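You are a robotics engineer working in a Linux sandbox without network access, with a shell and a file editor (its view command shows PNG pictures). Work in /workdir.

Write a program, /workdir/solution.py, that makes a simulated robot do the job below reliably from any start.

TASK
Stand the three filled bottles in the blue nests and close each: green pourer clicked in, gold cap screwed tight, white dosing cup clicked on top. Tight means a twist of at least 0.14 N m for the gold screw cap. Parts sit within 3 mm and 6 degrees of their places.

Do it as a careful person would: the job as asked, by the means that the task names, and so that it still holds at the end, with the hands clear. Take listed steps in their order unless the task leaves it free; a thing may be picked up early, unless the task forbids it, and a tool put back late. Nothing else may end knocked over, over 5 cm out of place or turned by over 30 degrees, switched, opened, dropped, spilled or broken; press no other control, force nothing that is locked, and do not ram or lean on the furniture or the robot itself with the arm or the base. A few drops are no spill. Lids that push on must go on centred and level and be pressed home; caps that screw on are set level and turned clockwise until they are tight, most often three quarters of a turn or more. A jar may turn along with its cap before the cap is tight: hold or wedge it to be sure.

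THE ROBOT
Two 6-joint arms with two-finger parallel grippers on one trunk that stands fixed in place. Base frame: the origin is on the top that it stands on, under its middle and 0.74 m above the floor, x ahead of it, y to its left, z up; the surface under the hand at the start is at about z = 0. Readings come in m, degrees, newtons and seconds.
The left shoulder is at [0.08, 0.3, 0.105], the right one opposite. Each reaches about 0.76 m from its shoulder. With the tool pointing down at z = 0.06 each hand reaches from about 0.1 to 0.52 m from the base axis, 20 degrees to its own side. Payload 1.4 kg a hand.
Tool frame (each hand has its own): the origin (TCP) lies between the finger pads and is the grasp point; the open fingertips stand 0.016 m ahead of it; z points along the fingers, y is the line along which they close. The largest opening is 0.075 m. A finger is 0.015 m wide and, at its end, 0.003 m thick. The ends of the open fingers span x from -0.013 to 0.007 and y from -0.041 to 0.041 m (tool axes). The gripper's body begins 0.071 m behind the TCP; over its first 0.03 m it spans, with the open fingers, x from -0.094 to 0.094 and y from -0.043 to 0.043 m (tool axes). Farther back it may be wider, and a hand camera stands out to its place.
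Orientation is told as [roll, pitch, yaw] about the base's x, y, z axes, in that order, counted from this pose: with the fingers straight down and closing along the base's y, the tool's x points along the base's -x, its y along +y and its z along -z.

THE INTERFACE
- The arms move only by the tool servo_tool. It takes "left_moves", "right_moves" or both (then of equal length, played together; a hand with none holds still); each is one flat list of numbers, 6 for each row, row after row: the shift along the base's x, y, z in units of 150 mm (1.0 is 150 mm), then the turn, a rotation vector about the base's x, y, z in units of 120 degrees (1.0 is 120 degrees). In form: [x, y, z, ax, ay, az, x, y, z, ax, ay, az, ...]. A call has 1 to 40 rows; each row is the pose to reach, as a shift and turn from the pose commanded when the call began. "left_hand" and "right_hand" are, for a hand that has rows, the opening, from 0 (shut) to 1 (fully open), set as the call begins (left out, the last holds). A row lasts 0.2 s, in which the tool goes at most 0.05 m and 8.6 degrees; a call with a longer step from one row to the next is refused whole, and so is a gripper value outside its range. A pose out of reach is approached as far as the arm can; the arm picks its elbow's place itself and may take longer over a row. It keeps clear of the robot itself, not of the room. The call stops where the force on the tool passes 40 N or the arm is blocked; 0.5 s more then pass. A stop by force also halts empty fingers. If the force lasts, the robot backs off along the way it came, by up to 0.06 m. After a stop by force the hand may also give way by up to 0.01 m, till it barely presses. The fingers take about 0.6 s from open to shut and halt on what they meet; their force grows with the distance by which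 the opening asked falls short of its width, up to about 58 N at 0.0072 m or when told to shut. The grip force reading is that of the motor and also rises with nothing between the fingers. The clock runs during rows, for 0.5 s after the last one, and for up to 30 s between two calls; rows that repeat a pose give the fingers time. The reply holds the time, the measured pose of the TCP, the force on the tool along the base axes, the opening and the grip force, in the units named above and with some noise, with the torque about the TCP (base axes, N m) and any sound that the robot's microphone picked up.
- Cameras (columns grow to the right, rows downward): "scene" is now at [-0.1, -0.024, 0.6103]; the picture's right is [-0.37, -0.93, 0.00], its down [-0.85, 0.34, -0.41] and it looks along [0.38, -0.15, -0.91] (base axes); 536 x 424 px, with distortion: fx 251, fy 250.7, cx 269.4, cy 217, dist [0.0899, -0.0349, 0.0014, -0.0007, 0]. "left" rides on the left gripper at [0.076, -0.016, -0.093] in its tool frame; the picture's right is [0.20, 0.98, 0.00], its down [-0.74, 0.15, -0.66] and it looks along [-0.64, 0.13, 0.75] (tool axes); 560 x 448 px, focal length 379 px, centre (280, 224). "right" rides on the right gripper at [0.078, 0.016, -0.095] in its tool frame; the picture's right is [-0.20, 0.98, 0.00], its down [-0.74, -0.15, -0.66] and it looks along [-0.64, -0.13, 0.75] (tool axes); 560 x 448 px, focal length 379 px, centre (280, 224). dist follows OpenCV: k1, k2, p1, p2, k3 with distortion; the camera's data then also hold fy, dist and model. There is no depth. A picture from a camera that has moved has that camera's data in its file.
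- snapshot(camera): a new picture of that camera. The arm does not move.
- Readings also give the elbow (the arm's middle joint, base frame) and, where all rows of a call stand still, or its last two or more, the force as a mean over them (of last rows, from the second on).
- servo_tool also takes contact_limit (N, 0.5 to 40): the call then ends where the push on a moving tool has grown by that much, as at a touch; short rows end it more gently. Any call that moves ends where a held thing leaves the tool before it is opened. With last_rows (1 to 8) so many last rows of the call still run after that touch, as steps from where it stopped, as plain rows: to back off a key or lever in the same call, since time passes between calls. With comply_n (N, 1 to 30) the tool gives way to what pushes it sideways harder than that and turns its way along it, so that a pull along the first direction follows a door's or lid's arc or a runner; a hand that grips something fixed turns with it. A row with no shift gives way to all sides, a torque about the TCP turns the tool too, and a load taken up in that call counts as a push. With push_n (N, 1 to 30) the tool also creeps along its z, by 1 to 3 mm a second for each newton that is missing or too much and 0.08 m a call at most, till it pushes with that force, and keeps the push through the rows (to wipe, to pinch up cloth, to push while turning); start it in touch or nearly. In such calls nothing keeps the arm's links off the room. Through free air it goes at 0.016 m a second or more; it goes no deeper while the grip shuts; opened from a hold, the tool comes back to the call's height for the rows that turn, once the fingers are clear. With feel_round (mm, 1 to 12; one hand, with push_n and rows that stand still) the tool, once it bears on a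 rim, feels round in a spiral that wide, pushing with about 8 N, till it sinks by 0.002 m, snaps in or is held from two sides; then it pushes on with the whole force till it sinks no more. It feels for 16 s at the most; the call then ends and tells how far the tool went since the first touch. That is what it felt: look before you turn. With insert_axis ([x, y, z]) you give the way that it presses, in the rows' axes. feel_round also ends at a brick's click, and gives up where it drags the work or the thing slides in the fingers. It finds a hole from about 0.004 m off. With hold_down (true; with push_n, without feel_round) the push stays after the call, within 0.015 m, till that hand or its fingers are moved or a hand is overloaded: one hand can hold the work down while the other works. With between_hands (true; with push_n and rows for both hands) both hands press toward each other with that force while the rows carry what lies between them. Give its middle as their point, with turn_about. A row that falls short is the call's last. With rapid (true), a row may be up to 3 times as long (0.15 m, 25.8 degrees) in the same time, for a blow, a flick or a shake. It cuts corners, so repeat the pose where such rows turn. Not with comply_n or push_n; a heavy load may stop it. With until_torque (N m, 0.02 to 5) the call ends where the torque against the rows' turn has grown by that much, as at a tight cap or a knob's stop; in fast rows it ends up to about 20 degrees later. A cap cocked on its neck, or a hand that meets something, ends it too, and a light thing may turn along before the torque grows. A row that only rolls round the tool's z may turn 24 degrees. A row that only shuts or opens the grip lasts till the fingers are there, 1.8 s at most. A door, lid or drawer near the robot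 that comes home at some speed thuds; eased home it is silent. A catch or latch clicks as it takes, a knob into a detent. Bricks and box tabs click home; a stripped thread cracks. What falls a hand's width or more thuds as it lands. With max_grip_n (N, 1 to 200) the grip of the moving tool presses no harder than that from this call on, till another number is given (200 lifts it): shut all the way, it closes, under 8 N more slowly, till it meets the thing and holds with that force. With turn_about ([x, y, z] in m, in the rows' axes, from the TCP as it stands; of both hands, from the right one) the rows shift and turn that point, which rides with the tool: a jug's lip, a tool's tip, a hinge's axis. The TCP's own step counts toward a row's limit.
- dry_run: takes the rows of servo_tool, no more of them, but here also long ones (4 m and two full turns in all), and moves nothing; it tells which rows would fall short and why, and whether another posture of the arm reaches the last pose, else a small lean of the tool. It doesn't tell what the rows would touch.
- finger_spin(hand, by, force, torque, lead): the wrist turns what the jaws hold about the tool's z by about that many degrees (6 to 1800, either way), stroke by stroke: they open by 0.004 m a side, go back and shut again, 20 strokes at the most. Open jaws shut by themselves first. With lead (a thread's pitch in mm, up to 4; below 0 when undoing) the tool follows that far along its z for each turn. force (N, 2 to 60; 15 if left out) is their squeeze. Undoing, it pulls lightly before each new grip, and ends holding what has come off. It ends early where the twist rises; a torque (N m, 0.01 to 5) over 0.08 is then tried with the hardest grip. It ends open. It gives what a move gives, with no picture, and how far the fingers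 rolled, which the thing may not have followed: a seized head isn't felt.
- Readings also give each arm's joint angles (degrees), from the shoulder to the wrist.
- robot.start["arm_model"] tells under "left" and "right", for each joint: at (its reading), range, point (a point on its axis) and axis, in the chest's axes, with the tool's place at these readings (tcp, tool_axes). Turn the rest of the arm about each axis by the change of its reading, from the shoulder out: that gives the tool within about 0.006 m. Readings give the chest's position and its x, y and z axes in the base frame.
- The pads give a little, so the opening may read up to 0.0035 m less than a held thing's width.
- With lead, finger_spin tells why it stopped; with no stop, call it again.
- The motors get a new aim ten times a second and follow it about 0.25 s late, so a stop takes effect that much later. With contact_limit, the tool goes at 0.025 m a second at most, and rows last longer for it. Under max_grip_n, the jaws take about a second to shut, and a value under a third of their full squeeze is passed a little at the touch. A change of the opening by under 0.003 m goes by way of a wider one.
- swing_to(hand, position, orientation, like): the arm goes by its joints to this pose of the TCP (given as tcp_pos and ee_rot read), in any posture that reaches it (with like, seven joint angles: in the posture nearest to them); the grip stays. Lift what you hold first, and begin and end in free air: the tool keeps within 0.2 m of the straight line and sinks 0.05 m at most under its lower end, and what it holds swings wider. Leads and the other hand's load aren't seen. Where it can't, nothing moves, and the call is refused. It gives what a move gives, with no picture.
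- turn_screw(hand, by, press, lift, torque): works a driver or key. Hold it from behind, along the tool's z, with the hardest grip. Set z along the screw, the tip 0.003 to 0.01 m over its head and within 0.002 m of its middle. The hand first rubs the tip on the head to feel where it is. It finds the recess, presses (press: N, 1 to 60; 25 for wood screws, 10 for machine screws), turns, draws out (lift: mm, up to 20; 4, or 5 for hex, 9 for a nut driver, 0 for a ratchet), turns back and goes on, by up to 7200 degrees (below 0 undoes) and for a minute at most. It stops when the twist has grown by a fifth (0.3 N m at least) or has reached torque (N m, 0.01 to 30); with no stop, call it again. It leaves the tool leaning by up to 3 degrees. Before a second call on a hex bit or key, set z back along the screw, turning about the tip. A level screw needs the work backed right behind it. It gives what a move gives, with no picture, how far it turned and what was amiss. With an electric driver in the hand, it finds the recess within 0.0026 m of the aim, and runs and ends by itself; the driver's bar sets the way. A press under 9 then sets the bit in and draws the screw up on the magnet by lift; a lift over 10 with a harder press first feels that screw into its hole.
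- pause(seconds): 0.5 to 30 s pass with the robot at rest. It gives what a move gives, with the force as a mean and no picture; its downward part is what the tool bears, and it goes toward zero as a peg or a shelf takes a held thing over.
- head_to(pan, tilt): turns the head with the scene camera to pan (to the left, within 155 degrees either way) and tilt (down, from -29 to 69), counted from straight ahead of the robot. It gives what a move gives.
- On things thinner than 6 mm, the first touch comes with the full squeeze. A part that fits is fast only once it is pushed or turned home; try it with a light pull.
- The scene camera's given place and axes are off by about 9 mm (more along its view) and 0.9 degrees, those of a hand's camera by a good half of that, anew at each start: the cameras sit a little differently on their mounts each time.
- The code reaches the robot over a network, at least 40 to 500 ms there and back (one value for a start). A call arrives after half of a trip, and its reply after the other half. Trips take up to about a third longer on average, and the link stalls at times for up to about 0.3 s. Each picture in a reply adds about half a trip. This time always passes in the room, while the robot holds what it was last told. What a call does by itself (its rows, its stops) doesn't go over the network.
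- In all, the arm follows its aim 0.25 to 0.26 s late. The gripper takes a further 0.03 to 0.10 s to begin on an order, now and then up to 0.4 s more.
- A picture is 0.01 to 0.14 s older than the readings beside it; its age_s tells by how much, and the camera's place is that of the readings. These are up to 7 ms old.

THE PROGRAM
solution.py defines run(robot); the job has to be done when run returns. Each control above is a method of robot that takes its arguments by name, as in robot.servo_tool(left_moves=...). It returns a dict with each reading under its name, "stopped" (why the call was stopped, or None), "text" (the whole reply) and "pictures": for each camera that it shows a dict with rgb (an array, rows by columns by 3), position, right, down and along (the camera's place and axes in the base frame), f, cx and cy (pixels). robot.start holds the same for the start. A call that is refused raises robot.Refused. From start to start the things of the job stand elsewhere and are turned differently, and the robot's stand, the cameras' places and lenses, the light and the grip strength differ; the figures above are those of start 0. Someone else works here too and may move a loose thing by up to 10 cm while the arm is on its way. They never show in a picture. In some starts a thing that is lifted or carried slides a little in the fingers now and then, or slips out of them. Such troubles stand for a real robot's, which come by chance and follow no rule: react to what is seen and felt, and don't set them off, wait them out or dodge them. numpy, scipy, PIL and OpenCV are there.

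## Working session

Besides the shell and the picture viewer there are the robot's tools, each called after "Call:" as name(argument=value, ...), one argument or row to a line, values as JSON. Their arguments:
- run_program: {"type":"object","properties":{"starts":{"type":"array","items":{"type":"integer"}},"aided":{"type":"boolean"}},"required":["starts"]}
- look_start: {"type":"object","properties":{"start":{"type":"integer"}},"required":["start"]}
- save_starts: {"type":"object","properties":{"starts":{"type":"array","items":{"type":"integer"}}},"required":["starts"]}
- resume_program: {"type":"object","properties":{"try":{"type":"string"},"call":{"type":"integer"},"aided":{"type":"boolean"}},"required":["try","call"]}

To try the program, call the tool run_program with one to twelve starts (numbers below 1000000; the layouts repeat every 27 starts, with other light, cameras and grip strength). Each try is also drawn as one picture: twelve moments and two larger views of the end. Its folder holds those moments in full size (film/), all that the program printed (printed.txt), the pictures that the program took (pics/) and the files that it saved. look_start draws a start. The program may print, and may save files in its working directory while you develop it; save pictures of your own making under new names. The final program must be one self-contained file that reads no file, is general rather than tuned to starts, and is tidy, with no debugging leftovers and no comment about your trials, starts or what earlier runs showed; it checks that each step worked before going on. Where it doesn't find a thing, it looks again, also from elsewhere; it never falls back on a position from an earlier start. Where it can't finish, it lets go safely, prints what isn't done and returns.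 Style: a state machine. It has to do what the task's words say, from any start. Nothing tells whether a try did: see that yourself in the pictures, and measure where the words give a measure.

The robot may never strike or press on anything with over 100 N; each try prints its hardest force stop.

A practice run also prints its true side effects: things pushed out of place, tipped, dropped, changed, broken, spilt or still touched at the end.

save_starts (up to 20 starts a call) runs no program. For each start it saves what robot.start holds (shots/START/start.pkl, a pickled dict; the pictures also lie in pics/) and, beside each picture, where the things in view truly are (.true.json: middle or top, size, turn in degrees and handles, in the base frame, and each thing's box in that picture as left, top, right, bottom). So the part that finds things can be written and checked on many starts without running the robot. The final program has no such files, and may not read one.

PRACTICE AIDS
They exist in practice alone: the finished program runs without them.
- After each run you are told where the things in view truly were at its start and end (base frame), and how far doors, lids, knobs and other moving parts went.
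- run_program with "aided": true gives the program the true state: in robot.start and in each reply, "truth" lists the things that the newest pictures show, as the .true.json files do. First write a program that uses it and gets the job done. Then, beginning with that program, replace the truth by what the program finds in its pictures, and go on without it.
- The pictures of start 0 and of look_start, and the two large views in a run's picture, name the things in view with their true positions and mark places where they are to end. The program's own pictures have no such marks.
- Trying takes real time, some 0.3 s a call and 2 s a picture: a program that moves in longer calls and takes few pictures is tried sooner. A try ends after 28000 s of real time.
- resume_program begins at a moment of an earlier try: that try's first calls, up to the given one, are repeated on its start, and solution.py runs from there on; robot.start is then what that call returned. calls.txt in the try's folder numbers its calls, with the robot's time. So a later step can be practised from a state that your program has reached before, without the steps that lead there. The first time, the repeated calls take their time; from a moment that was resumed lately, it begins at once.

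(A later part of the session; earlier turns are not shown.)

```bash
cd /workdir; cat src/p4_arm.py
```

```text
from p3_calib import *  # build: drop


# ---------------------------------------------------------------- moving

FULL_OPENING, EMPTY_OPENING = 0.075, 0.012
RING, CRUISE = 0.2, 0.17  # radius and height at which the hand swings round its base


class Halt(Exception):
    """A move ended early or could not be made."""


class Arm:
    """One arm. Poses are true ones, as the calibration has them; joint vectors are the motors' readings."""

    def __init__(self, robot, hand):
        self.robot, self.hand, self.chain = robot, hand, Chain(hand)
        self.calibration = Calibration(self.chain, hand, robot.start)
        self.clicks = 0  # clicks heard, less the pops of parts that came loose again
        self.read(robot.start)
        self.aim, self.trim = self.q, np.zeros(6)

    def read(self, reply):
        self.q = self.chain.joints(*read_pose(reply, self.hand))
        self.opening = reply[self.hand + "_opening"]
        self.wrench = np.r_[reply[self.hand + "_wrist_force"], reply[self.hand + "_wrist_torque"]]
        sounds = " ".join(re.findall(r"heard:.*", reply.get("text", "")))
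        self.clicks += sounds.count("snap") + sounds.count("click") - sounds.count("pop")

    @property
    def pose(self):
        return self.calibration.tool(self.q)

    def snapshot(self):
        data = self.robot.snapshot(camera=self.hand)["pictures"][self.hand]
        picture = Picture(data)
        picture.q = self.calibration.joints_of(data)
        self.calibration.hide_fingers(picture, self.opening)
        return picture

    def rows(self, path):
        (start, facing), (places, rots) = self.chain.pose(self.aim), self.chain.pose(np.asarray(path))
        rows = np.c_[(places - start) / 0.15, turn_between(rots, facing) / rad(120)]
        return {self.hand + "_moves": rows.ravel().tolist()}

    def paced(self, path, step, angle):
        """How many steps of this length or angle each point of a path of joint vectors lies from its start."""
        places, rots = self.chain.pose(path)
        turns = norm(turn_between(rots[1:], rots[:-1]), axis=1)
        return np.r_[0, np.cumsum(np.maximum(norm(np.diff(places, axis=0), axis=1) / step, turns / angle) + 1e-9)]

    def play(self, path, step=0.03):
        """Go through the joint vectors, easing in and out, at most step metres a row."""
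        path = finer(np.vstack([self.aim, checked(path)]))
        marks = self.paced(path, step, rad(8))
        pieces = int(marks[-1] / 25) + 1
        ease = np.linspace(0, 1, int(1.5 * marks[-1] / pieces) + 2)[1:]
        for piece in range(pieces):
            rows = along(path, marks, (piece + ease ** 2 * (3 - 2 * ease)) * marks[-1] / pieces)
            self.send(np.vstack([rows, rows[-1]]))

    def send(self, path, **options):
        """One call. A stop leaves the aim where the tool is; a row out of reach leaves it as near as it came."""
        try:
            reply = self.robot.servo_tool(**self.rows(checked(path)), **options)
        except self.robot.Refused as refusal:
            raise Halt(str(refusal)) from refusal
        self.read(reply)
        before, self.aim = np.vstack([self.aim, path]), path[-1]
        if reply["stopped"]:
            self.aim, self.trim = self.q, np.zeros(6)
            raise Halt(reply["stopped"])
        short = re.search(r"out of reach.*?\(row (\d+):.*?short by ([\d.]+) m and ([\d.]+)", reply["text"])
        if short:
            ends = before[int(short[1]) - 1:][:2]
            missed = max(float(short[2]) / 0.004, float(short[3])) / self.paced(ends, 0.004, rad(1))[-1]
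            self.aim = ends[1] + (ends[0] - ends[1]) * min(missed, 1)
            if self.paced(np.array([self.aim, path[-1]]), 0.012, rad(6))[-1] > 1:
                raise Halt("a pose is out of reach")

    def grip(self, opening, force=None):
        options = {self.hand + "_hand": min(opening / FULL_OPENING, 1.0)}
        if force:
            options["max_grip_n"] = force
        self.send([self.aim] * (6 if force else 3), **options)

    def allowed(self, path):
        """Which of at most 40 joint vectors the robot would reach, going through them in turn."""
        path = np.asarray(path)
        reached = np.cumprod(within_limits(path, rad(0.8))) > 0
        if reached.any():
            try:
                text = self.robot.dry_run(**self.rows(path[reached]))["text"]
            except self.robot.Refused:
                return reached & False
            for rows in re.findall(r"fall short: rows? ([\d, ]+)", text):
                reached[[int(row) - 1 for row in re.findall(r"\d+", rows)]] = False
        return reached

    def first_refused(self, path):
        """The first joint vector on the way through a path that the robot would not reach, or None."""
        path = finer(np.vstack([self.aim, path]))
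        marks = self.paced(path, 0.02, rad(10))
        rows = along(path, marks, np.linspace(0, marks[-1], min(int(marks[-1]) + 3, 41))[1:])
        return next(iter(rows[~self.allowed(rows)]), None)

    def travel(self, legs, step=0.03):
        """Play free moves; where the arm comes to rest then tells what it has really been told."""
        self.trim = np.zeros(6)
        for leg in legs:
            self.play(leg, step)
            self.aim = self.aim + 0.3 * (self.q - self.aim)

    def loaded(self, tcp, rot, force):
        """The aim at which the soft joints hold the tool in this pose and press with this force."""
        q = self.calibration.joints_for(tcp, rot)
        return q + self.trim + self.chain.jacobian(q)[:, :3] @ force / JOINT_STIFFNESS

    def move(self, tcp, rot, force=(0, 0, 0), step=0.01):
        self.play([self.loaded(tcp, rot, force)], step)

    def settle(self, tcp, rot, tolerance=0.0005):
        """Move to a pose in free air, and trim the aim until the readings agree with it."""
        self.move(tcp, rot)
        for _ in range(3):
            if norm((self.pose[0] - tcp) * [1, 1, 0.5]) < tolerance:
                return
            self.correct(tcp, rot)
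            self.move(tcp, rot)

    def correct(self, tcp, rot):
        self.trim = np.clip(self.trim + self.calibration.joints_for(tcp, rot) - self.q, -rad(2), rad(2))

    def reach(self, tcp, rot, most_lean=0.0):
        """Joints for poses, the tool leaning outward as little as it must; NaN where that isn't enough."""
        tcp, rot = np.asarray(tcp), np.asarray(rot)
        swing = about(2, self.chain.bearing(tcp)[1])
        best = np.full(np.broadcast_shapes(tcp.shape[:-1], rot.shape[:-2]) + (6,), np.nan)
        for lean in np.arange(most_lean, -1e-9, -rad(2)):
            q = self.calibration.joints_for(tcp, swing @ about(1, -lean) @ np.swapaxes(swing, -1, -2) @ rot)
            best = np.where((within_limits(q) & (q[..., 2] > STRETCHED_ELBOW))[..., None], q, best)
        return best


def checked(path):
    if not np.isfinite(path).all():
        raise Halt("a pose is out of reach")
    return path


def finer(path, angle=rad(3)):
    counts = np.nan_to_num(np.abs(np.diff(path, axis=0)).max(1) / angle).astype(int) + 1
    return np.vstack([path[:1]] + [np.linspace(a, b, n + 1)[1:] for a, b, n in zip(path, path[1:], counts)])


def along(path, marks, wanted):
    return np.stack([np.interp(wanted, marks, joint) for joint in path.T], -1)


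# ---------------------------------------------------------------- keeping clear

# Spheres (x, y, z, radius) in the right tool's axes; for the fingers, y counts from the pad's face.
FINGER_SPHERES = np.array([(1, 2, 11, 6), (-1, 3, -4, 9), (-8, 7, -24, 15), (-17, 12, -52, 22)]) * 1e-3
HAND_SPHERES = np.array([(x, y, -96, 26) for x in (-74, -44, -14) for y in (-24, 24)]
                        + [(82, 16, -100, 24), (40, 10, -110, 24), (-44, 0, -130, 38), (-44, 0, -170, 38)]) * 1e-3
MAST_FOOT, MAST_TOP, MAST_RADIUS = np.array([0.043, 0.0, 0.0]), np.array([-0.205, 0.0, 0.6]), 0.02
LANDMARKS = np.array([(0, 0, 0), (80, 0, -90), (-90, 0, -90)]) * 1e-3  # points that tell two poses of a hand apart


class Planner:
    """Finds ways for an arm among upright cylinders, each (x, y, radius, top), and past the robot's mast."""

    def __init__(self, arm, cylinders, opening, load=()):
        self.arm, self.chain, self.refused = arm, arm.chain, []
        fixed = [(0, 0, 0.048, 0.06), (*(self.chain.base[:2] * [1, -1]), 0.07, 0.45)]
        self.cylinders = np.array(list(cylinders) + fixed)
        fingers = [(FINGER_SPHERES + [0, opening / 2, 0, 0]) * [1, side, 1, 1] for side in (1, -1)]
        self.spheres = np.vstack([*fingers, HAND_SPHERES * [1, -self.chain.side, 1, 1], np.reshape(load, (-1, 4))])

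    def clearance(self, path):
        """The least gap along a path of joint vectors; -1 if a part of it is out of reach."""
        return self.gaps(finer(np.asarray(path), rad(2))).min() if np.isfinite(path).all() else -1.0

    def gaps(self, q):
        """For each joint vector, the gap to the things, to the mast, and to poses that the robot has refused."""
        tcp, rot = self.arm.calibration.tool(q)
        (_, elbow, wrist, centre), frames = self.chain.links(q + self.arm.calibration.error(q))
        links = [elbow * share + wrist * (1 - share) for share in np.linspace(0, 1, 6)] + [centre + 0.064 * frames[2][..., 0]]
        centres = np.concatenate([tcp[:, None] + self.spheres[:, :3] @ np.swapaxes(rot, 1, 2), np.stack(links, 1)], 1)
        radii = np.r_[self.spheres[:, 3], np.full(len(links), 0.036)]
        aside = norm(centres[..., None, :2] - self.cylinders[:, :2], axis=-1) - self.cylinders[:, 2]
        over = centres[..., 2:] - self.cylinders[:, 3]
        things = np.hypot(np.maximum(aside, 0), np.maximum(over, 0)).min(-1)
        mast = norm(np.cross(centres - MAST_FOOT, unit(MAST_TOP - MAST_FOOT)), axis=-1) - MAST_RADIUS
        gaps = (np.minimum(things, mast) - radii).min(-1)
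        if self.refused:
            apart = norm(self.landmarks(q)[:, None] - self.landmarks(np.array(self.refused)), axis=-1)
            gaps = np.minimum(gaps, apart.max(-1).min(-1) - 0.01)
        return gaps

    def landmarks(self, q):
        tcp, rot = self.chain.pose(q)
        return tcp[:, None] + LANDMARKS @ np.swapaxes(rot, 1, 2)

    def waypoints(self, ends, pitch):
        """Joints of places at about cruising height: all round the arm's base, and in a fan out to each end."""
        spots = list(product((0.15, 0.18, RING, 0.24), rad(np.arange(-135, 136, 15)), [CRUISE], rad([-90, -45, 0, 45, 90])))
        for tcp, rot in zip(*self.arm.calibration.tool(ends)):
            radius, azimuth = self.chain.bearing(tcp)
            turns = [wrap(yaw_of(rot) - azimuth), *rad([-90, 0, 90])]
            radii = [radius, radius + 0.02] + list(np.arange(RING, radius - 0.02, 0.04))
            spots += product(radii, azimuth + rad(np.arange(-30, 31, 10)), (CRUISE, CRUISE - 0.025), turns)
        radius, azimuth, height, turned = np.array(spots).T
        q = self.arm.reach(self.chain.polar(radius, azimuth, height), tool_down(azimuth + turned, pitch), rad(16))
        return q[np.isfinite(q[:, 0])]

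    def route(self, goal, then=(), pitch=0.0):
        """Joint vectors that lead to the goal's with as much room as there is, such that the robot will go along
        them and on through then; or None."""
        ends = np.array([self.arm.q, goal])
        nodes = np.vstack([ends, self.waypoints(ends, pitch)])
        for _ in range(6):
            gaps, way = self.gaps(nodes), None
            for wanted in (0.016, 0.005):
                if way is None:
                    usable = (gaps > wanted) | (np.arange(len(nodes)) < 2)
                    way = self.shortest(nodes[usable], np.minimum(gaps[usable] - 0.003, wanted))
            if way is None:
                break
            refused = self.arm.first_refused([*way, *then])
            if refused is None:
                return way
            ending = self.landmarks(finer(np.array([goal, *then])))
            if norm(ending - self.landmarks(refused[None]), axis=-1).max(-1).min() < 0.02:
                break
            self.refused.append(refused)
        return None

    def shortest(self, nodes, needed):
        """A* from node 0 to node 1. Long swings are made near the base, where nothing tall and unmapped stands."""
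        places = self.arm.calibration.tool(nodes)[0]
        radius, azimuth = self.chain.bearing(places)

        def effort(a):
            return norm(places - places[a], axis=1) + 0.04 * np.abs(nodes[:, 5] - nodes[a, 5])

        ahead, came, queue = 1.8 * effort(1), {}, [(0.0, 0.0, 0, 0)]
        for _ in range(1500):
            while queue and queue[0][3] in came:
                heapq.heappop(queue)
            if not queue:
                break
            _, spent, before, node = heapq.heappop(queue)
            if node and self.clearance(nodes[[before, node]]) < min(needed[before], needed[node]):
                continue
            came[node] = before
            if node == 1:
                way = [1]
                while came[way[0]]:
                    way.insert(0, came[way[0]])
                return nodes[way]
            outer = np.maximum(radius, radius[node])
            low = np.maximum(CRUISE - 0.02 - np.minimum(places[:, 2], places[node, 2]), 0)
            cost = spent + effort(node) + 0.03 + 25 * low * norm((places - places[node])[:, :2], axis=1)
            for other in np.flatnonzero((outer < 0.245) | (outer * np.abs(azimuth - azimuth[node]) < 0.12)):
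                if other not in came:
                    heapq.heappush(queue, (cost[other] + ahead[other], cost[other], node, other))
        return None
```

```bash
cd /workdir; cat src/p2_vision.py
```

```text
from p1_kin import *  # build: drop


# ---------------------------------------------------------------- the things

class Shape:
    """A turned part. Profiles are (radius, height) in mm: convex pieces give its outline, and core the stretch by
    whose tint it is known. Rims are rings on its wall, each with the sign of the change of shade above it."""

    def __init__(self, kind, pieces, core, tint, contrast, rims=(), floor=0.0, bulk=None):
        self.kind, self.tint, self.contrast, self.floor = kind, tint, contrast, floor * 1e-3
        self.pieces = [np.array(piece) * 1e-3 for piece in pieces]
        self.bulk = [np.array(piece) * 1e-3 for piece in bulk or pieces]
        self.rims = [(np.array([[radius, z]]) * 1e-3, sign) for radius, z, sign in rims]
        self.core = np.array(core) * 1e-3
        self.middle = self.core[:, 1].mean()
        self.radius, self.height = np.concatenate(self.bulk).max(0)


NECK, SHOULDER_SLOPE = [(11.65, 75), (11.55, 92.9)], [(17.75, 66.6), (16.95, 69.1), (15.45, 72.1), (11.2, 75)]
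BOTTLE_LOOKS = ("bottle", [NECK, SHOULDER_SLOPE], [(17.5, 66), (11.5, 93)], 0.85, 0.45)
BOTTLE_BULK = [NECK, [(17.5, 0)] + SHOULDER_SLOPE]
POURER_HEAD, POURER_PLUG = [(10.5, 8.5), (10.65, 16.8), (9.9, 17.7)], [(7.55, 0), (8.5, 1.5), (8.8, 9)]
SHAPES = {shape.kind: shape for shape in (
    Shape("nest", [[(27.8, 7.1), (27.85, 32.15)]], [(28, 30), (28, 32)], 0.14, 0.16),
    Shape(*BOTTLE_LOOKS, bulk=BOTTLE_BULK),
    Shape("pourer", [POURER_HEAD, POURER_PLUG], [(9, 1), (10.5, 18)], 0.08, 0.12, floor=4),
    Shape("cap", [[(14.25, 0.6), (14.2, 22.65), (12.8, 23.5)]], [(14, 1), (13.7, 23)], 0.012, 0.05, floor=4),
    Shape("cup", [[(18, -0.3), (16.8, 24), (15.75, 25.3)]], [(16.7, 18), (16.7, 25)], -0.25, 0.15,
          rims=[(16.85, 24.2, 1)], floor=4))}
CLOSE_SHAPES = dict(
    SHAPES, bottle=Shape(*BOTTLE_LOOKS, rims=[(17.75, 6, -1)], bulk=BOTTLE_BULK),
    cup=Shape("cup", [[(18, -0.3), (16.8, 24), (15.75, 25.3)]], [(16.7, 18), (16.7, 25)], -0.7, 0.15,
              rims=[(17.45, 8, 1), (17.35, 16, 1), (16.85, 24.2, 1)], floor=4))
MOUNTED_SHAPES = dict(CLOSE_SHAPES, bottle=SHAPES["bottle"],
                      pourer=Shape("pourer", [POURER_HEAD], [(10.5, 9), (10.5, 18)], 0.08, 0.12))
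SHOULDER_RING = Shape("bottle", [NECK, SHOULDER_SLOPE], [(19.5, 66), (19.5, 68)], 0.6, 0.45)
CIRCLE = np.stack([np.cos(np.arange(64) * np.pi / 32), np.sin(np.arange(64) * np.pi / 32)], -1)

# The gripper in tool axes; finger points count y from the pad's face.
FINGERTIP = np.array([6.7, 1.4, 16.0]) * 1e-3
FINGER = [np.array(piece) * 1e-3 for piece in (
    [(6.7, 0, 16), (6.7, 3, 16), (-4, 0, 16), (-4, 3, 16), (8.2, 7, -12), (8.2, 0, -12), (-20, 0, -12)],
    [(8.2, 7, -12), (8.2, 0, -12), (-20, 0, -12), (8, 22.5, -48.7), (8, 27, -72), (9, 0, -72), (-55, 0, -72)])]


def axes_round(axis):
    first = unit(np.cross(axis, [1.0, 0, 0] if abs(axis[0]) < 0.8 else [0, 1.0, 0]))
    return np.stack([first, np.cross(axis, first), axis])


class Picture:
    """One hand camera picture. Points are in the camera's axes unless said otherwise."""

    def __init__(self, data):
        self.rgb = np.array(data["rgb"], np.uint8)
        self.focal, self.centre = data["f"], np.array([data["cx"], data["cy"]])
        self.size = np.array(self.rgb.shape[1::-1])
        self.hidden = np.zeros(self.rgb.shape[:2], np.uint8)
        self.gradients = {}

    def release(self):
        """Drop the images derived from the picture; they are worked out again if they are needed."""
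        self.gradients = {}
        for name in ("balanced", "tints"):
            self.__dict__.pop(name, None)

    def project(self, points):
        return points[..., :2] / np.maximum(points[..., 2:], 1e-3) * self.focal + self.centre

    def rays(self, pixels):
        flat = (np.asarray(pixels, float) - self.centre) / self.focal
        return np.concatenate([flat, np.ones_like(flat[..., :1])], -1)

    def sample(self, image, pixels):
        grid = (pixels - 0.5).astype(np.float32)
        return cv2.remap(image, grid[..., 0], grid[..., 1], cv2.INTER_LINEAR, borderMode=cv2.BORDER_REPLICATE)

    def shows(self, pixels, hidden=None):
        inside = np.all((pixels > 2) & (pixels < self.size - 2), -1)
        index = np.clip(pixels, 0, self.size - 1).astype(int)
        return inside & ((self.hidden if hidden is None else hidden)[index[..., 1], index[..., 0]] == 0)

    def covered(self, bodies, margin=2):
        """The hidden mask with the convex hulls of some sets of points added."""
        mask = np.zeros_like(self.hidden)
        for points in bodies:
            hull = cv2.convexHull(np.clip(self.project(points) - 0.5, -4e3, 4e3).astype(np.float32))
            cv2.fillConvexPoly(mask, np.round(hull * 8).astype(np.int32), 1, shift=3)
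        disc = cv2.getStructuringElement(cv2.MORPH_ELLIPSE, (2 * margin + 1,) * 2)
        return self.hidden | cv2.dilate(mask, disc)

    @cached_property
    def balanced(self):
        """The colours with the bench's grey taken as 1."""
        pixels = self.rgb[::4, ::4][self.hidden[::4, ::4] == 0].astype(np.float32)
        level = pixels.mean(1)
        plain = (level >= np.median(level)) & (np.ptp(pixels, axis=1) < 0.45 * level)
        return self.rgb / np.maximum(np.median(pixels[plain] if plain.sum() > 50 else pixels, 0), 10)

    @cached_property
    def tints(self):
        """For each kind, an image that is high on things of that kind."""
        red, green, blue = cv2.split(cv2.GaussianBlur(self.balanced, (0, 0), 0.8))
        total = red + green + blue + 0.3
        return {"nest": (blue - np.maximum(red, 0.8 * green)) * 1.5 / total,
                "pourer": (green - np.maximum(red, blue)) * 2 / total,
                "cap": (np.minimum(red, green) - blue) * 2 / total,
                "bottle": -np.log(blue + 0.12) + 3 * np.clip((red - green) / total, -0.1, 0.1),
                "cup": np.log(np.minimum(np.minimum(red, green), blue) + 0.1)}

    def shade(self, kind):
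        """An image in which a clear edge of a thing of that kind steps up by about 1 a pixel toward the thing."""
        red, green, blue = cv2.split(self.balanced)
        if kind == "cap":
            return 80 * (np.minimum(red, green) - blue) / (red + green + blue + 0.5)
        if kind == "bottle":
            return -10 * (green ** 2.2 + blue ** 2.2)
        weights = {"nest": (-14, 0, 12), "pourer": (-21, 36, -15), "cup": (12, 10, 6)}[kind]
        return self.balanced @ np.array(weights, np.float32)

    def steps(self, kind, pixels, normals, signs):
        """How steeply the shade changes across the normals: in the sense of the signs, or either way for 0."""
        if kind not in self.gradients:
            shade = cv2.GaussianBlur(self.shade(kind), (0, 0), 0.7)
            self.gradients[kind] = np.stack(np.gradient(shade)[::-1], -1)
            if kind == "bottle":  # dark glass before dark things shows only faint edges
                self.gradients[kind] *= np.clip(4 / (0.1 - cv2.blur(cv2.erode(shade, np.ones((9, 9))), (5, 5))), 1, 4)[..., None]
        rise = -np.sum(self.sample(self.gradients[kind], pixels) * normals, -1)
        return np.where(signs == 0, np.abs(rise), signs * rise)

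    def edges(self, kind, pixels, normals, signs, reach, hidden):
        """Distance along each normal to the nearest strong edge, and that edge's strength."""
        marks = np.arange(-reach - 0.5, reach + 0.51, 0.5)
        normals, along = normals[:, None], normals[:, None, ::-1] * [-1, 1]
        line = pixels[:, None] + marks[:, None] * normals
        slope = sum(self.steps(kind, line + k * along, normals, signs[:, None]) for k in (-1, 0, 1)) / 3
        rows = np.arange(len(slope))
        peak = np.argmax((slope * np.exp(-0.5 * (marks / (0.9 * reach)) ** 2))[:, 1:-1], 1) + 1
        for _ in range(2):
            uphill = (slope[rows, peak + 1] > slope[rows, peak]) * 1 - (slope[rows, peak - 1] > slope[rows, peak])
            peak = np.clip(peak + uphill, 1, len(marks) - 2)
        before, best, after = (slope[rows, peak + k] for k in (-1, 0, 1))
        offset = marks[peak] + 0.25 * np.clip((before - after) / np.minimum(before - 2 * best + after, -1e-6), -2, 2)
        return offset, np.clip(best, 0, 1) * self.shows(pixels + offset[:, None] * normals[:, 0], hidden)


def solid(piece, foot, axis):
    """Points on a turned profile that stands at foot."""
    rings = np.concatenate([np.c_[CIRCLE * radius, np.full(len(CIRCLE), z)] for radius, z in piece])
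    return foot + rings @ axes_round(axis)


def outline(picture, shape, foot, axis):
    """Points, about 2.5 pixels apart, where the shape shows an edge, with their normals in the picture and signs."""
    loops = []
    for piece in shape.pieces + [ring for ring, _ in shape.rims]:
        corners = solid(piece, foot, axis)
        corners = corners[cv2.convexHull(picture.project(corners).astype(np.float32), returnPoints=False)[:, 0]]
        pixels = picture.project(corners)
        sides = np.roll(pixels, -1, 0) - pixels
        lengths = norm(sides, axis=1) + 1e-9
        normals = sides[:, ::-1] * [1, -1] / lengths[:, None]
        normals *= np.sign(np.sum(normals * (pixels - pixels.mean(0))))
        ends = np.r_[0, np.cumsum(lengths)]
        marks = np.linspace(0, ends[-1], int(np.clip(ends[-1] / 2.5, 20, 160)), endpoint=False)
        side = np.searchsorted(ends, marks, "right") - 1
        share = ((marks - ends[side]) / lengths[side])[:, None]
        points = corners[side] * (1 - share) + np.roll(corners, -1, 0)[side] * share
        loops.append((points, normals[side], normals, np.sum(pixels * normals, 1)))
    signs = [int(shape.kind != "cup")] * len(shape.pieces) + [sign for _, sign in shape.rims]
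    kept = []
    for i, (points, normals, _, _) in enumerate(loops):
        if i < len(shape.pieces):
            outside = [(picture.project(points) @ other[2].T - other[3]).max(1) for other in loops[:len(shape.pieces)]]
            keep = np.all([gap > (j < i) for j, gap in enumerate(outside) if j != i] + [points[:, 2] > 0], 0)
        else:
            keep = np.sum(unit(points - points.mean(0)) * unit(np.cross(axis, np.cross(axis, points))), 1) > 0.45
        kept.append((points[keep], normals[keep], np.full(keep.sum(), signs[i])))
    return [np.concatenate(column) for column in zip(*kept)]


def scan(picture, shape, foot, axis, spans, hidden=None):
    """The foot at which the outline meets the most edges, among shifts of up to plus or minus each span."""
    points, normals, signs = outline(picture, shape, foot, axis)
    if len(points) < 8:
        return foot
    step = 1.3 * norm(foot + axis * shape.middle) / picture.focal
    shares = [np.linspace(-1, 1, 2 * int(norm(span) / step) + 3) for span in spans]
    shares = np.stack(np.meshgrid(*shares), -1).reshape(-1, len(spans))
    scores = []
    for shifts in np.array_split(shares @ spans, len(shares) // 2000 + 1):
        pixels = picture.project((points[::2] + shifts[:, None]).astype(np.float32))
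        visible = picture.shows(pixels, hidden)
        strength = np.clip(picture.steps(shape.kind, pixels, normals[::2], signs[::2]), -1, 1)
        scores.append(np.sum(strength * visible, 1) / (visible.sum(1) + 0.1 * len(points)))
    return foot + shares[np.argmax(np.concatenate(scores) - 0.01 * norm(shares, axis=1))] @ spans


class Fit:
    """A shape fitted to the edges in a picture: its foot and axis, how well they are known, and the match.

    If level, the foot keeps its height along the axis; lean is about how far the axis may be off."""

    def __init__(self, picture, shape, foot, axis, hidden=None, reaches=(2.5, 2, 2), level=False, lean=1e-5):
        prior = np.diag([0.03 ** -2] * 3 + [lean ** -2] * 3)
        prior[:3, :3] += level * np.outer(axis, axis) / 2e-5 ** 2
        self.picture, self.shape, self.foot, self.axis = picture, shape, foot, axis
        self.match = self.seen = 0.0
        moved = np.zeros(6)
        for reach in reaches:
            points, normals, signs = outline(picture, shape, self.foot, self.axis)
            if len(points) < 8 or self.middle[2] < 0.04:
                self.match = 0.0
                return
            pixels = picture.project(points)
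            offset, strength = picture.edges(shape.kind, pixels, normals, signs, reach, hidden)
            slopes = np.c_[normals, -np.sum(normals * points[:, :2] / points[:, 2:], 1)] * picture.focal / points[:, 2:]
            slopes = np.c_[slopes, np.cross(points - self.foot, slopes)]
            shift = np.zeros(6)
            for scale in (reach / 2, reach / 3, reach / 3):
                weight = strength / (1 + ((offset - slopes @ shift) / scale) ** 2) ** 2
                information = slopes.T @ (slopes * weight[:, None])
                shift = np.linalg.solve(information + prior, slopes.T @ (weight * offset) - prior @ moved)
            moved += shift
            self.foot, self.axis, self.information = foot + moved[:3], turn(moved[3:]) @ axis, information[:3, :3] + np.eye(3)
            visible = picture.shows(pixels, hidden)
            hits = (np.abs(offset - slopes @ shift) < 0.9) * np.minimum(2 * strength, 1)
            self.seen, self.match = visible.mean(), np.sum(hits * visible) / max(visible.sum(), 1)
        inside = picture.project(solid(shape.core * [0.8, 1], self.foot, self.axis))
        inside = inside[picture.shows(inside, hidden)]
        if len(inside) < 8 or np.median(picture.sample(picture.tints[shape.kind], inside[None])) < shape.tint:
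            self.match = 0.0

    @property
    def middle(self):
        return self.foot + self.axis * self.shape.middle

    @property
    def spread(self):
        """The covariance of the place; the distance, read from the size, is the least sure."""
        return (np.linalg.inv(self.information) + np.eye(3) * (0.0012 * norm(self.middle)) ** 2
                + np.outer(self.middle, self.middle) * 0.012 ** 2)

    def good(self, seen=0.5):
        return self.match > 0.62 and self.seen > seen


def notice(picture, shape, up, height, floor):
    """Rough feet of upright things of one kind on a level plane, best first, found by their colour.

    up is the vertical in camera axes and height the camera's height; floor is that of the plane."""
    tint = picture.tints[shape.kind]
    level = axes_round(up)
    pixels = np.stack(np.meshgrid(np.arange(1.5, picture.size[0], 3), np.arange(1.5, picture.size[1], 3)), -1).reshape(-1, 2)
    busy = cv2.dilate(tint, np.ones((9, 9))) - cv2.blur(tint, (101, 101))
    rays = picture.rays(pixels)
    fall = -rays @ up
    keep = (fall > 0.3) & (picture.sample(busy, pixels[None])[0] > 0.4 * shape.contrast if len(pixels) < 32000 else True)
    drop = height - floor - shape.middle
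    middles = (rays[keep] * (drop / fall[keep])[:, None]) @ level[:2].T
    if drop < 0.03 or not len(middles):
        return []
    spokes = CIRCLE[::3]
    scales = drop / (height - floor - shape.core[:, 1])
    extent = middles @ spokes.T * scales[:, None, None] + (shape.core[:, 0] * scales)[:, None, None]
    ring = extent.argmax(0)
    centres, radii = middles[:, None] * scales[ring][..., None], (shape.core[:, 0] * scales)[ring][..., None]
    inner, outer = (picture.project((centres + radii * k * spokes) @ level[:2] - drop * up) for k in (0.78, 1.25))
    visible = picture.shows(inner) & picture.shows(outer)
    step = np.clip((picture.sample(tint, inner) - picture.sample(tint, outer)) / shape.contrast, -1, 1)
    score = np.sum(step * visible, 1) / np.maximum(visible.sum(1), 0.7 * len(spokes))
    score += 0.05 * np.mean(visible * np.abs(step), 1)
    feet = []
    while len(feet) < 8 and score.max() > 0.5:
        best = middles[score.argmax()]
        near = norm(middles - best, axis=1) < 1.5 * shape.radius
        top = near & (score > score.max() - 0.05)
        feet.append(middles[top].mean(0) @ level[:2] - (height - floor) * up)
        score[near] = 0
    return feet


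def find_fingertip(grey, guess):
    """The topmost point of the dark finger near a guessed pixel, or None."""
    left, top = np.maximum(np.round(guess).astype(int) - 50, 0)
    window = cv2.resize(cv2.GaussianBlur(grey, (0, 0), 0.7)[top:top + 120, left:left + 100], None, fx=4, fy=4)
    dark = window < (np.percentile(window, 4) + np.percentile(window, 70)) / 2
    count, labels = cv2.connectedComponents(dark.astype(np.uint8))
    if count < 2 or not labels[-1].any():
        return None
    rows, columns = np.nonzero(labels == np.bincount(labels[-1])[1:].argmax() + 1)
    if rows.min() == 0:
        return None
    return np.array([(columns[rows < rows.min() + 10].mean() + 0.5) / 4 + left, rows.min() / 4 + top])
```

```bash
cd /workdir; cat src/p3_calib.py; cat src/p1_kin.py
```

```text
from p2_vision import *  # build: drop


# ---------------------------------------------------------------- calibration and map

def camera_pose(data):
    left, _, right = np.linalg.svd(np.stack([data["right"], data["down"], data["along"]], 1))
    return np.array(data["position"], float), left @ right


def read_pose(reply, hand):
    rot = Rotation.from_euler("xyz", reply[hand + "_ee_rot"], degrees=True).as_matrix()
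    return np.array(reply[hand + "_tcp_pos"], float), rot @ TOOL_DOWN


class Calibration:
    """How the true hand and its camera differ from what the motors report.

    Values: six joint offsets, four sags under gravity, the camera's turn and shift on its mount, and the
    arm's height over the bench."""

    SPREAD = np.r_[rad([0.05, 2, 2, 2, 2, 2]), rad([1, 1, 1, 1]), rad([0.7] * 3), [0.005] * 3, 0.002]

    def __init__(self, chain, hand, start):
        self.chain = chain
        tcp, tool = read_pose(start, hand)
        place, axes = camera_pose(start["pictures"][hand])
        self.given_place, self.given_axes = tool.T @ (place - tcp), tool.T @ axes
        self.values = np.zeros(len(self.SPREAD))
        self.tips = []

    def joints_of(self, data):
        """The joint readings at which a picture was taken."""
        place, axes = camera_pose(data)
        tool = axes @ self.given_axes.T
        return self.chain.joints(place - tool @ self.given_place, tool)

    def mount(self, values=None):
        values = self.values if values is None else values
        return self.given_place + values[13:16], turn(values[10:13]) @ self.given_axes

    def error(self, q, values=None):
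        values = self.values if values is None else values
        upper, fore, hand = np.sin(q[..., 1]), np.cos(q[..., 1:3].sum(-1)) - 0.8, np.sin(q[..., 1:4].sum(-1))
        error = np.zeros_like(q) + values[:6]
        error[..., 1] += values[6] * upper + values[7] * fore
        error[..., 2] += values[8] * fore
        error[..., 3] += values[9] * hand
        return error

    def tool(self, q, values=None):
        values = self.values if values is None else values
        tcp, rot = self.chain.pose(q + self.error(q, values))
        return tcp + UP * values[16], rot

    def camera(self, q, values=None):
        (tcp, rot), (place, axes) = self.tool(q, values), self.mount(values)
        return tcp + rot @ place, rot @ axes

    def joints_for(self, tcp, rot):
        """The joint readings at which the hand truly has this pose."""
        true = self.chain.joints(tcp - UP * self.values[16], rot)
        return true - self.error(true - self.error(true))

    def to_camera(self, points, values=None):
        place, axes = self.mount(values)
        return (points - place) @ axes

    def tip_errors(self, values):
        """How far, in units of their noise, the fingertips are seen from where they should be."""
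        if not self.tips:
            return np.zeros(0)
        points = self.to_camera(np.array([point for point, _ in self.tips]), values)
        return ((points[:, :2] / points[:, 2:] - [ray[:2] for _, ray in self.tips]) / 0.0008).ravel()

    def adjust(self, things):
        """Fit the values and the things' places to all their sightings; returns each sighting's misfit."""
        fits = [fit for thing in things for fit in thing.fits]
        which = np.repeat(np.arange(len(things)), [len(thing.fits) for thing in things])
        q = np.array([fit.picture.q for fit in fits])
        seen = np.array([fit.middle for fit in fits])
        roots = np.linalg.inv(np.linalg.cholesky(np.array([fit.spread for fit in fits])))
        raised = np.outer([fit.shape.middle for fit in fits], UP)
        feet, floors = np.array([thing.foot for thing in things]), np.array([thing.shape.floor for thing in things])
        count = len(self.values)

        def errors(values):
            place, axes = self.camera(q, values)
            whiten = roots @ np.swapaxes(axes, 1, 2)
            return apply(whiten, feet[which] + raised - place) - apply(roots, seen), whiten

        for softness in (1e3, 1e2, 9, 9, 9):
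            error, whiten = errors(self.values)
            tips = self.tip_errors(self.values)
            nudged = self.values + 1e-6 * np.eye(count)
            slopes = np.zeros((len(which), 3, count + feet.size))
            slopes[..., :count] = np.stack([(errors(values)[0] - error) / 1e-6 for values in nudged], -1)
            for axis in range(3):
                slopes[np.arange(len(which)), :, count + 3 * which + axis] = whiten[..., axis]
            weight = 1 / np.sqrt(1 + np.sum(error ** 2, 1) / softness)
            slopes = (slopes * weight[:, None, None]).reshape(-1, slopes.shape[-1])
            tip_slopes = np.stack([(self.tip_errors(values) - tips) / 1e-6 for values in nudged], -1)
            lift = feet[:, 2] - floors
            firmness = np.c_[np.ones((len(feet), 2)), 1 / (0.0003 ** 2 + lift ** 2 / softness)].ravel()
            firmness = np.r_[self.SPREAD ** -2, firmness]
            normal = slopes.T @ slopes + np.diag(firmness)
            pull = slopes.T @ (error * weight[:, None]).ravel() + firmness * np.r_[self.values, np.outer(lift, UP).ravel()]
            normal[:count, :count] += tip_slopes.T @ tip_slopes
            pull[:count] += tip_slopes.T @ tips
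            step = np.linalg.solve(normal, -pull)
            self.values = self.values + step[:count]
            feet = feet + step[count:].reshape(-1, 3)
        for thing, foot in zip(things, feet):
            thing.foot = foot
        return norm(errors(self.values)[0], axis=1)

    def learn_mount(self, pictures, opening):
        """Place the camera on the hand by the two fingertips, which stay put while the background changes."""
        grey = np.median([picture.rgb.mean(2, np.float32) for picture in pictures], 0)
        for side in (1, -1):
            point = (FINGERTIP + [0, opening / 2, 0]) * [1, side, 1]
            pixel = find_fingertip(grey, pictures[0].project(self.to_camera(point)))
            if pixel is not None:
                self.tips.append((point, pictures[0].rays(pixel)))
        self.values = least_squares(lambda values: np.r_[self.tip_errors(values), values / self.SPREAD],
                                    self.values, x_scale=self.SPREAD).x

    def hide_fingers(self, picture, opening):
        fingers = [self.to_camera((piece + [0, opening / 2, 0]) * [1, side, 1]) for piece in FINGER for side in (1, -1)]
        picture.hidden = picture.covered(fingers, 3)
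        picture.hidden[int(0.89 * picture.size[1]):] = 1

    def place_of(self, fit, floor=None):
        """The foot of a fitted shape in the base frame; with a floor, the likeliest place on that."""
        place, axes = self.camera(fit.picture.q)
        foot = place + axes @ fit.middle - UP * fit.shape.middle
        if floor is None:
            return foot
        column = axes @ fit.spread @ axes[2]
        return foot + column * (floor - foot[2]) / column[2]

    def locate(self, picture, shape, foot, aside, above, hidden=None, lean=1e-5):
        """The fit of an upright shape that stands within these distances of a spot; above = 0 fixes its height."""
        place, axes = self.camera(picture.q)
        spans = (axes * [[aside], [aside], [above]])[:3 if above else 2]
        rough = scan(picture, shape, (foot - place) @ axes, axes[2], spans, hidden)
        return Fit(picture, shape, rough, axes[2], hidden, level=not above, lean=lean)

    def stands(self, fit, slack):
        """Whether the fit's size agrees, within a share of its distance, with a thing on its usual floor."""
        return fit.good() and norm(self.place_of(fit) - self.place_of(fit, fit.shape.floor)) < slack * norm(fit.middle)

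    def detect(self, picture, slack):
        """Fits of the upright things in a picture; where two claim the same spot, the better one."""
        place, axes = self.camera(picture.q)
        fits = [Fit(picture, shape, foot, axes[2], reaches=(6, 4, 2.5, 2))
                for shape in SHAPES.values() for foot in notice(picture, shape, axes[2], place[2], shape.floor)]
        kept = []
        for fit in sorted(fits, key=lambda fit: -fit.match):
            apart = [norm(unit(fit.middle) - unit(other.middle)) * norm(fit.middle) for other in kept]
            if self.stands(fit, slack) and min(apart, default=1) > 0.012:
                kept.append(fit)
        return kept


class Thing:
    """Something that stands on the bench or in the tray, with the fits that tell where."""

    def __init__(self, shape, foot):
        self.shape, self.kind, self.foot = shape, shape.kind, foot
        self.fits, self.doubt, self.gone = [], 0, False
        self.stack, self.unfastened = [], False  # of a nest: the parts fitted, and whether one more sits loose on them


def gather(calibration, fits, things, gate):
    """Add each fit to the thing that it shows, or to a new one."""
    for fit in fits:
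        foot = calibration.place_of(fit, fit.shape.floor)
        near = [thing for thing in things
                if thing.kind == fit.shape.kind and not thing.gone and norm((thing.foot - foot)[:2]) < gate]
        if not near:
            near = [Thing(fit.shape, foot)]
            things += near
        min(near, key=lambda thing: norm(thing.foot - foot)).fits.append(fit)


def map_out(calibration, pictures):
    """Calibrate the arm on a series of overlapping pictures, and return the things that they show."""
    things, fits = [], []
    for picture in pictures:
        found = calibration.detect(picture, 0.15)
        picture.release()
        fits.append(found)
        gather(calibration, [fit for fit in found if fit.match > 0.75], things, 0.025)
        if any(len(thing.fits) > 1 for thing in things):
            calibration.adjust(things)
    for slack, gate in ((0.08, 0.018), (0.06, 0.012)):
        things = []
        for picture, found in zip(pictures, fits):
            up = calibration.camera(picture.q)[1][2]
            found[:] = [Fit(picture, fit.shape, fit.foot, up, reaches=(3, 2)) for fit in found]
            picture.release()
            gather(calibration, [fit for fit in found if calibration.stands(fit, slack)], things, gate)
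        if things:
            calibration.adjust(things)
    return things
"""Stand three bottles in their nests and close each with pourer, screw cap and dosing cup.

The arm next to the nests does the job. It maps the bench with its hand camera and calibrates itself on the same
pictures. Each part is then taken, lined up with its place by eye, put in, and checked by sight, sound and twist."""
import heapq
import re
from contextlib import suppress
from functools import cached_property
from itertools import product

import cv2
import numpy as np
from scipy.optimize import least_squares
from scipy.spatial.transform import Rotation

rad, deg, norm = np.radians, np.degrees, np.linalg.norm
UP = np.array([0.0, 0.0, 1.0])


# ---------------------------------------------------------------- arm geometry
# Joint vectors are (azimuth, shoulder, elbow, wrist pitch, wrist yaw, roll), alike for both arms.

TOOL_DOWN = np.diag([-1.0, 1.0, -1.0])
SHOULDER, UPPER_ARM, FOREARM, WRIST_LINK = (0.02, 0.105), 0.264, (0.245, 0.06), 0.074
WRIST_TO_TCP = np.array([0.044, 0.0, 0.1662])
JOINT_LOW, JOINT_HIGH = rad([-145, -86, -86, -176, -86, -115]), rad([145, 116, 83, -3, 86, 115])
STRETCHED_ELBOW = rad(-66)
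JOINT_STIFFNESS = np.array([80.0, 80.0, 80.0, 10.0, 10.0, 10.0])


def turn(vector):
    return Rotation.from_rotvec(vector).as_matrix()


def turn_between(new, old):
    return Rotation.from_matrix(new @ np.swapaxes(old, -1, -2)).as_rotvec()


def about(axis, angle):
    """Rotation matrices about base axis 0, 1 or 2, for any array of angles."""
    angle = np.asarray(angle, float)
    i, j = (axis + 1) % 3, (axis + 2) % 3
    out = np.zeros(angle.shape + (3, 3))
    out[..., axis, axis] = 1
    out[..., i, i] = out[..., j, j] = np.cos(angle)
    out[..., j, i] = np.sin(angle)
    out[..., i, j] = -np.sin(angle)
    return out


def tool_down(yaw, pitch=0.0):
    """Fingers down; a negative pitch swings the tips away from the hand camera."""
    return about(2, yaw) @ about(1, pitch) @ TOOL_DOWN


def yaw_of(rot):
    return np.arctan2(-rot[0, 1], rot[1, 1])


def apply(rot, vector):
    return (rot @ np.asarray(vector, float)[..., None])[..., 0]


def unit(vector):
    return vector / norm(vector, axis=-1, keepdims=True)


def wrap(angle):
    return (angle + np.pi) % (2 * np.pi) - np.pi


class Chain:
    """Kinematics of one arm; all methods take single poses or arrays of them."""

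    def __init__(self, hand):
        self.side = 1 if hand == "left" else -1
        self.base = np.array([0.06, 0.3 * self.side, 0.0])

    def links(self, q):
        """Shoulder, elbow, wrist pitch joint, wrist centre, and the frames of the links after them."""
        swing = about(2, q[..., 0])
        frames = [swing @ about(1, q[..., 1:n].sum(-1)) for n in (2, 3, 4)]
        frames.append(frames[2] @ about(0, q[..., 4]) @ about(2, q[..., 5]) @ TOOL_DOWN)
        points = [self.base + swing @ [SHOULDER[0], 0, SHOULDER[1]]]
        for frame, link in zip(frames, ([0, 0, UPPER_ARM], [FOREARM[0], 0, FOREARM[1]], [0, 0, -WRIST_LINK])):
            points.append(points[-1] + frame @ link)
        return points, frames

    def pose(self, q):
        points, frames = self.links(q)
        return points[3] + frames[3] @ WRIST_TO_TCP, frames[3]

    def joints(self, position, rot):
        """Inverse kinematics; NaN where the arm is too short by more than a reading can be off."""
        wrist = position - rot @ WRIST_TO_TCP - self.base
        azimuth = np.arctan2(wrist[..., 1], wrist[..., 0])
        local = about(2, -azimuth) @ rot @ TOOL_DOWN
        pitch = np.arctan2(local[..., 0, 2], local[..., 2, 2])
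        yaw = -np.arcsin(np.clip(local[..., 1, 2], -1, 1))
        roll = np.arctan2(local[..., 1, 0], local[..., 1, 1])
        out = np.hypot(wrist[..., 0], wrist[..., 1]) + WRIST_LINK * np.sin(pitch) - SHOULDER[0]
        up = wrist[..., 2] + WRIST_LINK * np.cos(pitch) - SHOULDER[1]
        fore = np.hypot(*FOREARM)
        cosine = (out ** 2 + up ** 2 - UPPER_ARM ** 2 - fore ** 2) / (2 * UPPER_ARM * fore)
        bend = np.arccos(np.where(np.abs(cosine) < 1.01, np.clip(cosine, -1, 1), np.nan))
        shoulder = np.arctan2(out, up) - np.arctan2(fore * np.sin(bend), UPPER_ARM + fore * np.cos(bend))
        elbow = bend - np.arctan2(*FOREARM)
        return np.stack([azimuth, shoulder, elbow, pitch - shoulder - elbow, yaw, roll], -1)

    def jacobian(self, q):
        """Rows: the TCP's shift and turn for a unit turn of each joint."""
        points, frames = self.links(q)
        tcp = points[3] + frames[3] @ WRIST_TO_TCP
        axes = np.array([UP] + [frames[0][:, 1]] * 3 + [frames[2][:, 0], -frames[3][:, 2]])
        return np.c_[np.cross(axes, tcp - np.array([self.base] + points + points[3:])), axes]

    def polar(self, radius, azimuth, height):
        return self.base + np.stack([radius * np.cos(azimuth), radius * np.sin(azimuth), height], -1)

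    def bearing(self, point):
        offset = np.asarray(point)[..., :2] - self.base[:2]
        return norm(offset, axis=-1), np.arctan2(offset[..., 1], offset[..., 0])


def within_limits(q, slack=0.0):
    return np.all((q >= JOINT_LOW - slack) & (q <= JOINT_HIGH + slack), axis=-1)
```

```bash
cd /workdir; cat dev/upto.py; cat dev/pics.py; cat dev/harness.py; cat dev/summ.py; ls runs/040_start146; ls runs/040_start146/pics | wc -l
```

```text
"""job_at(run, call): the Job object as it stood after that call of a recorded run (offline replay)."""
import sys;sys.path[:0]=['/workdir/dev','/workdir/src']
import p5_job as J
from p5_job import *
from rec import *
np.set_printoptions(precision=2,suppress=True,linewidth=170)
class End(BaseException):pass
class Dead:
    class Refused(Exception):pass
    def __getattr__(s,n):
        def f(**k):raise End
        return f
def job_at(run,call,tr=lambda *a:None):
    J.trace=tr;R=Replay(Dead(),run,call);job=Job(R)
    try:job.run()
    except End:pass
    return job,R
def draw(fits,name='m2.png',k=2):
    T=[]
    for f in fits:
        im=cv2.resize(f.picture.rgb[...,::-1].copy(),None,fx=k,fy=k)
        for p in f.picture.project(outline(f.picture,f.shape,f.foot,f.axis)[0]):cv2.circle(im,tuple(int(x*k) for x in p),1,(0,255,255),-1)
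        c=(f.picture.project(f.middle)*k).astype(int);x=int(np.clip(c[0]-250,0,im.shape[1]-500));y=int(np.clip(c[1]-350,0,im.shape[0]-600));T.append(im[y:y+600,x:x+500])
    cv2.imwrite(name,np.hstack(T))
"""pics.py RUN call call ... -> m2.png (the pictures taken at or just before these calls)"""
import sys
from rec import *
L=load(sys.argv[1]);T=[]
for c in map(int,sys.argv[2:]):
    while not L[c][2].get('pictures') or L[c][1].get('peek') and False:c-=1
    p=list(L[c][2]['pictures'].values())[-1];im=cv2.imread(p['file']);cv2.putText(im,str(c),(3,18),0,.7,(255,0,255),2);T.append(im)
cols=min(len(T),3)
while len(T)%cols:T.append(T[0]*0)
cv2.imwrite('m2.png',np.vstack([np.hstack(T[i:i+cols]) for i in range(0,len(T),cols)]))
"""Practice harness: runs src/ with tracing and a recorder."""
import sys,traceback,re;sys.path[:0]=['/workdir/dev','/workdir/src']
import numpy as np,p5_job as J
from p5_job import *
from rec import Rec,Replay,things
np.set_printoptions(precision=1,suppress=True,linewidth=200)
LOG=open('trace.txt','w');R=None
def truth_near(job,word,p):
    for n,kw,d in R.log[::-1]:
        T=[t for t in things(d) if word in t['name']]
        if n=='snapshot':
            if not T:return ''
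            t=min(T,key=lambda t:norm(np.array(t['centre'])-p));return f"T[{word} {t['centre']} yaw{t['yaw']:.0f} tilt{t['tilt']} z{t['foot_top_z'][0]}]"
    return ''
W=dict(bottle='amber',pourer='pourer',cap='gold',cup='dosing')
def trace(job,what,*a):
    if what=='gauge':
        G[0]=a[0];return
    arm=job.arm;tcp,rot=arm.pose;t=next((d['time_s'] for n,kw,d in R.log[::-1] if 'time_s' in d),0);o=''
    if callable(what) and what.__name__=='choose':R.dump()
    if callable(what): o=f"== {what.__name__} {job.part.name if job.part else ''} tcp{tcp*1e3} "+' '.join(f'{k}{len(job.loose(k))}' for k in W)
    elif what=='target': o=f"  target {a[0].shape.kind} m{a[0].match:.2f} s{a[0].seen:.2f} rel nest {(a[1]-job.nest.foot)*1e3}"
    elif what in('grasp','gripped'):
        f=a[0];c=job.calibration;o=f"  {what} m{f.match:.2f} s{f.seen:.2f} moved {(c.place_of(f)-a[1])*1e3} in tool {(c.place_of(f)-tcp)@rot*1e3} op {arm.opening} yaw {deg(job.yaw-arm.chain.bearing(tcp)[1]):.0f} pitch {deg(job.pitch):.0f} r {arm.chain.bearing(tcp)[0]:.3f}"
    elif what=='align': o=f"  align m{G[0].match:.2f} err {(a[0]-tcp)@rot*1e3} held {job.held.in_tool()[0]*1e3} ax{deg(job.held.in_tool()[1][:2])} yaw {deg(job.yaw-arm.chain.bearing(tcp)[1]):.0f} r {arm.chain.bearing(tcp)[0]:.3f} z {job.held.height*1e3:.1f} "+truth_near(job,W[job.part.kind],tcp)
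    elif what in('lower','wiggled','pressed'):
        f=(tcp+rot@job.held.in_tool()[0] if job.held else tcp)-a[1];o=f"  {what} {a[0]*1e3:.1f} foot {f[2]*1e3:.1f} off{(f@tool_down(job.yaw))[:2]*1e3} F{arm.wrench[:3]} snaps {arm.clicks}"
    elif what=='mounted': o=f"  mounted m{a[0].match:.2f} {(a[1]-a[2])*1e3} own {(job.calibration.place_of(a[0])-a[2])*1e3} "+truth_near(job,W[job.part.kind],a[1])
    elif what=='range': o=f"  range {deg(np.array(a)-arm.chain.bearing(tcp)[1])}"
    elif what=='turned':
        o=f"  turned side {a[0]} yaw {deg(job.yaw):.0f} Tz {arm.wrench[5]:.2f} F{arm.wrench[:3]@rot} off {(tcp-job.spot)@tool_down(job.yaw)*1e3} op {arm.opening}"
        if R.start.get('truth') and PEEK:
            R.snapshot(camera=arm.hand);R.log[-1][1]['peek']=1;g,b=(nearest(w,tcp) for w in('gold','amber'))
            if g and b:o+=f" T rel {(b['yaw']-g['yaw'])%360:.0f} bottle {b['yaw']:.0f} tilt {b['tilt']} z {g['foot_top_z'][0]}"
    else: o=f"  {what} {a}"
    print(f'{len(R.log)-1:4d} {t:5.0f} {o}',file=LOG,flush=True)
G=[None]
def nearest(word,p):
    return min([t for t in things(R.log[-1][2]) if word in t['name']],key=lambda t:norm(np.array(t['centre'])-p),default=None)
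PEEK=False;REPLAY=None
J.trace=trace
def run(robot):
    global R
    R=Replay(robot,*REPLAY) if REPLAY else Rec(robot)
    import builtins
    def both(*a,**k): builtins.print(*a,**k);builtins.print('!!',*a,file=LOG,flush=True)
    J.print=both
    try: J.run(R)
    except Exception: both(traceback.format_exc()[-1200:])
    for i,(n,kw,d) in enumerate(R.log):
        for l in d.get('text','').split('\n'):
            if l.startswith('heard') and l!='heard: snap': both('call',i,l)
    R.dump()
"""compact summary of traces: python summ.py 023"""
import sys,glob,re,os,pickle
for d in sorted(sum((glob.glob(f'/workdir/runs/{a}*') for a in sys.argv[1:]),[])):
    if not os.path.exists(d+'/trace.txt'):continue
    L=open(d+'/trace.txt').read().split('\n');o='';turns=[];rel=None;kind='';notes=[]
    for l in L:
        m=re.search(r'== (\w+) (\w*)',l)
        if m:
            st,k=m.groups();k=dict(bottle='B',pourer='P',screw='C',dosing='D').get(k,'')
            if st=='pick':
                o+=' '+k;rel=None
                if k=='C':turns.append(0)
            o+=dict(search='[search]',set_down='[down]',recover='[rec]',press_home='[poke]').get(st,'');first=True
        elif ' gripped ' in l:
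            p=re.search(r'pitch (-?\d+)',l)[1];o+='' if p in('0','-0') else f'({p})'
        elif ' wiggled ' in l:o+='w'
        elif ' align ' in l:
            if not first and not prev_align:o+='^'
            first=False
        elif ' turned ' in l:
            m=re.search(r'T rel (\d+)',l)
            if m:
                r=int(m[1])
                if rel is not None:turns[-1]+=(r-rel+45)%360-45
                rel=r
            if 'side 9' in l:o+='s'
        elif ' halt ' in l:o+='T'
        elif l.startswith('!!') or l.startswith('  File') or 'Error' in l:notes.append(l[:170])
        if ' target ' not in l:prev_align=' align ' in l
    print(os.path.basename(d),re.sub(r's{4,}',lambda m:f's{len(m[0])}',o),'turn',turns if any(turns) else '','net clicks',sum(x.count('snap')-x.count('pop') for n,kw,r in pickle.load(open(d+'/rec.pkl','rb')) for x in re.findall('heard:.*',r.get('text',''))))
    for n in notes[:8]+notes[8:][-1:]:
        if 'All three' not in n:print('    ',n)
calls.txt
film
film.png
pics
printed.txt
rec.pkl
solution.py
trace.txt
1206
```

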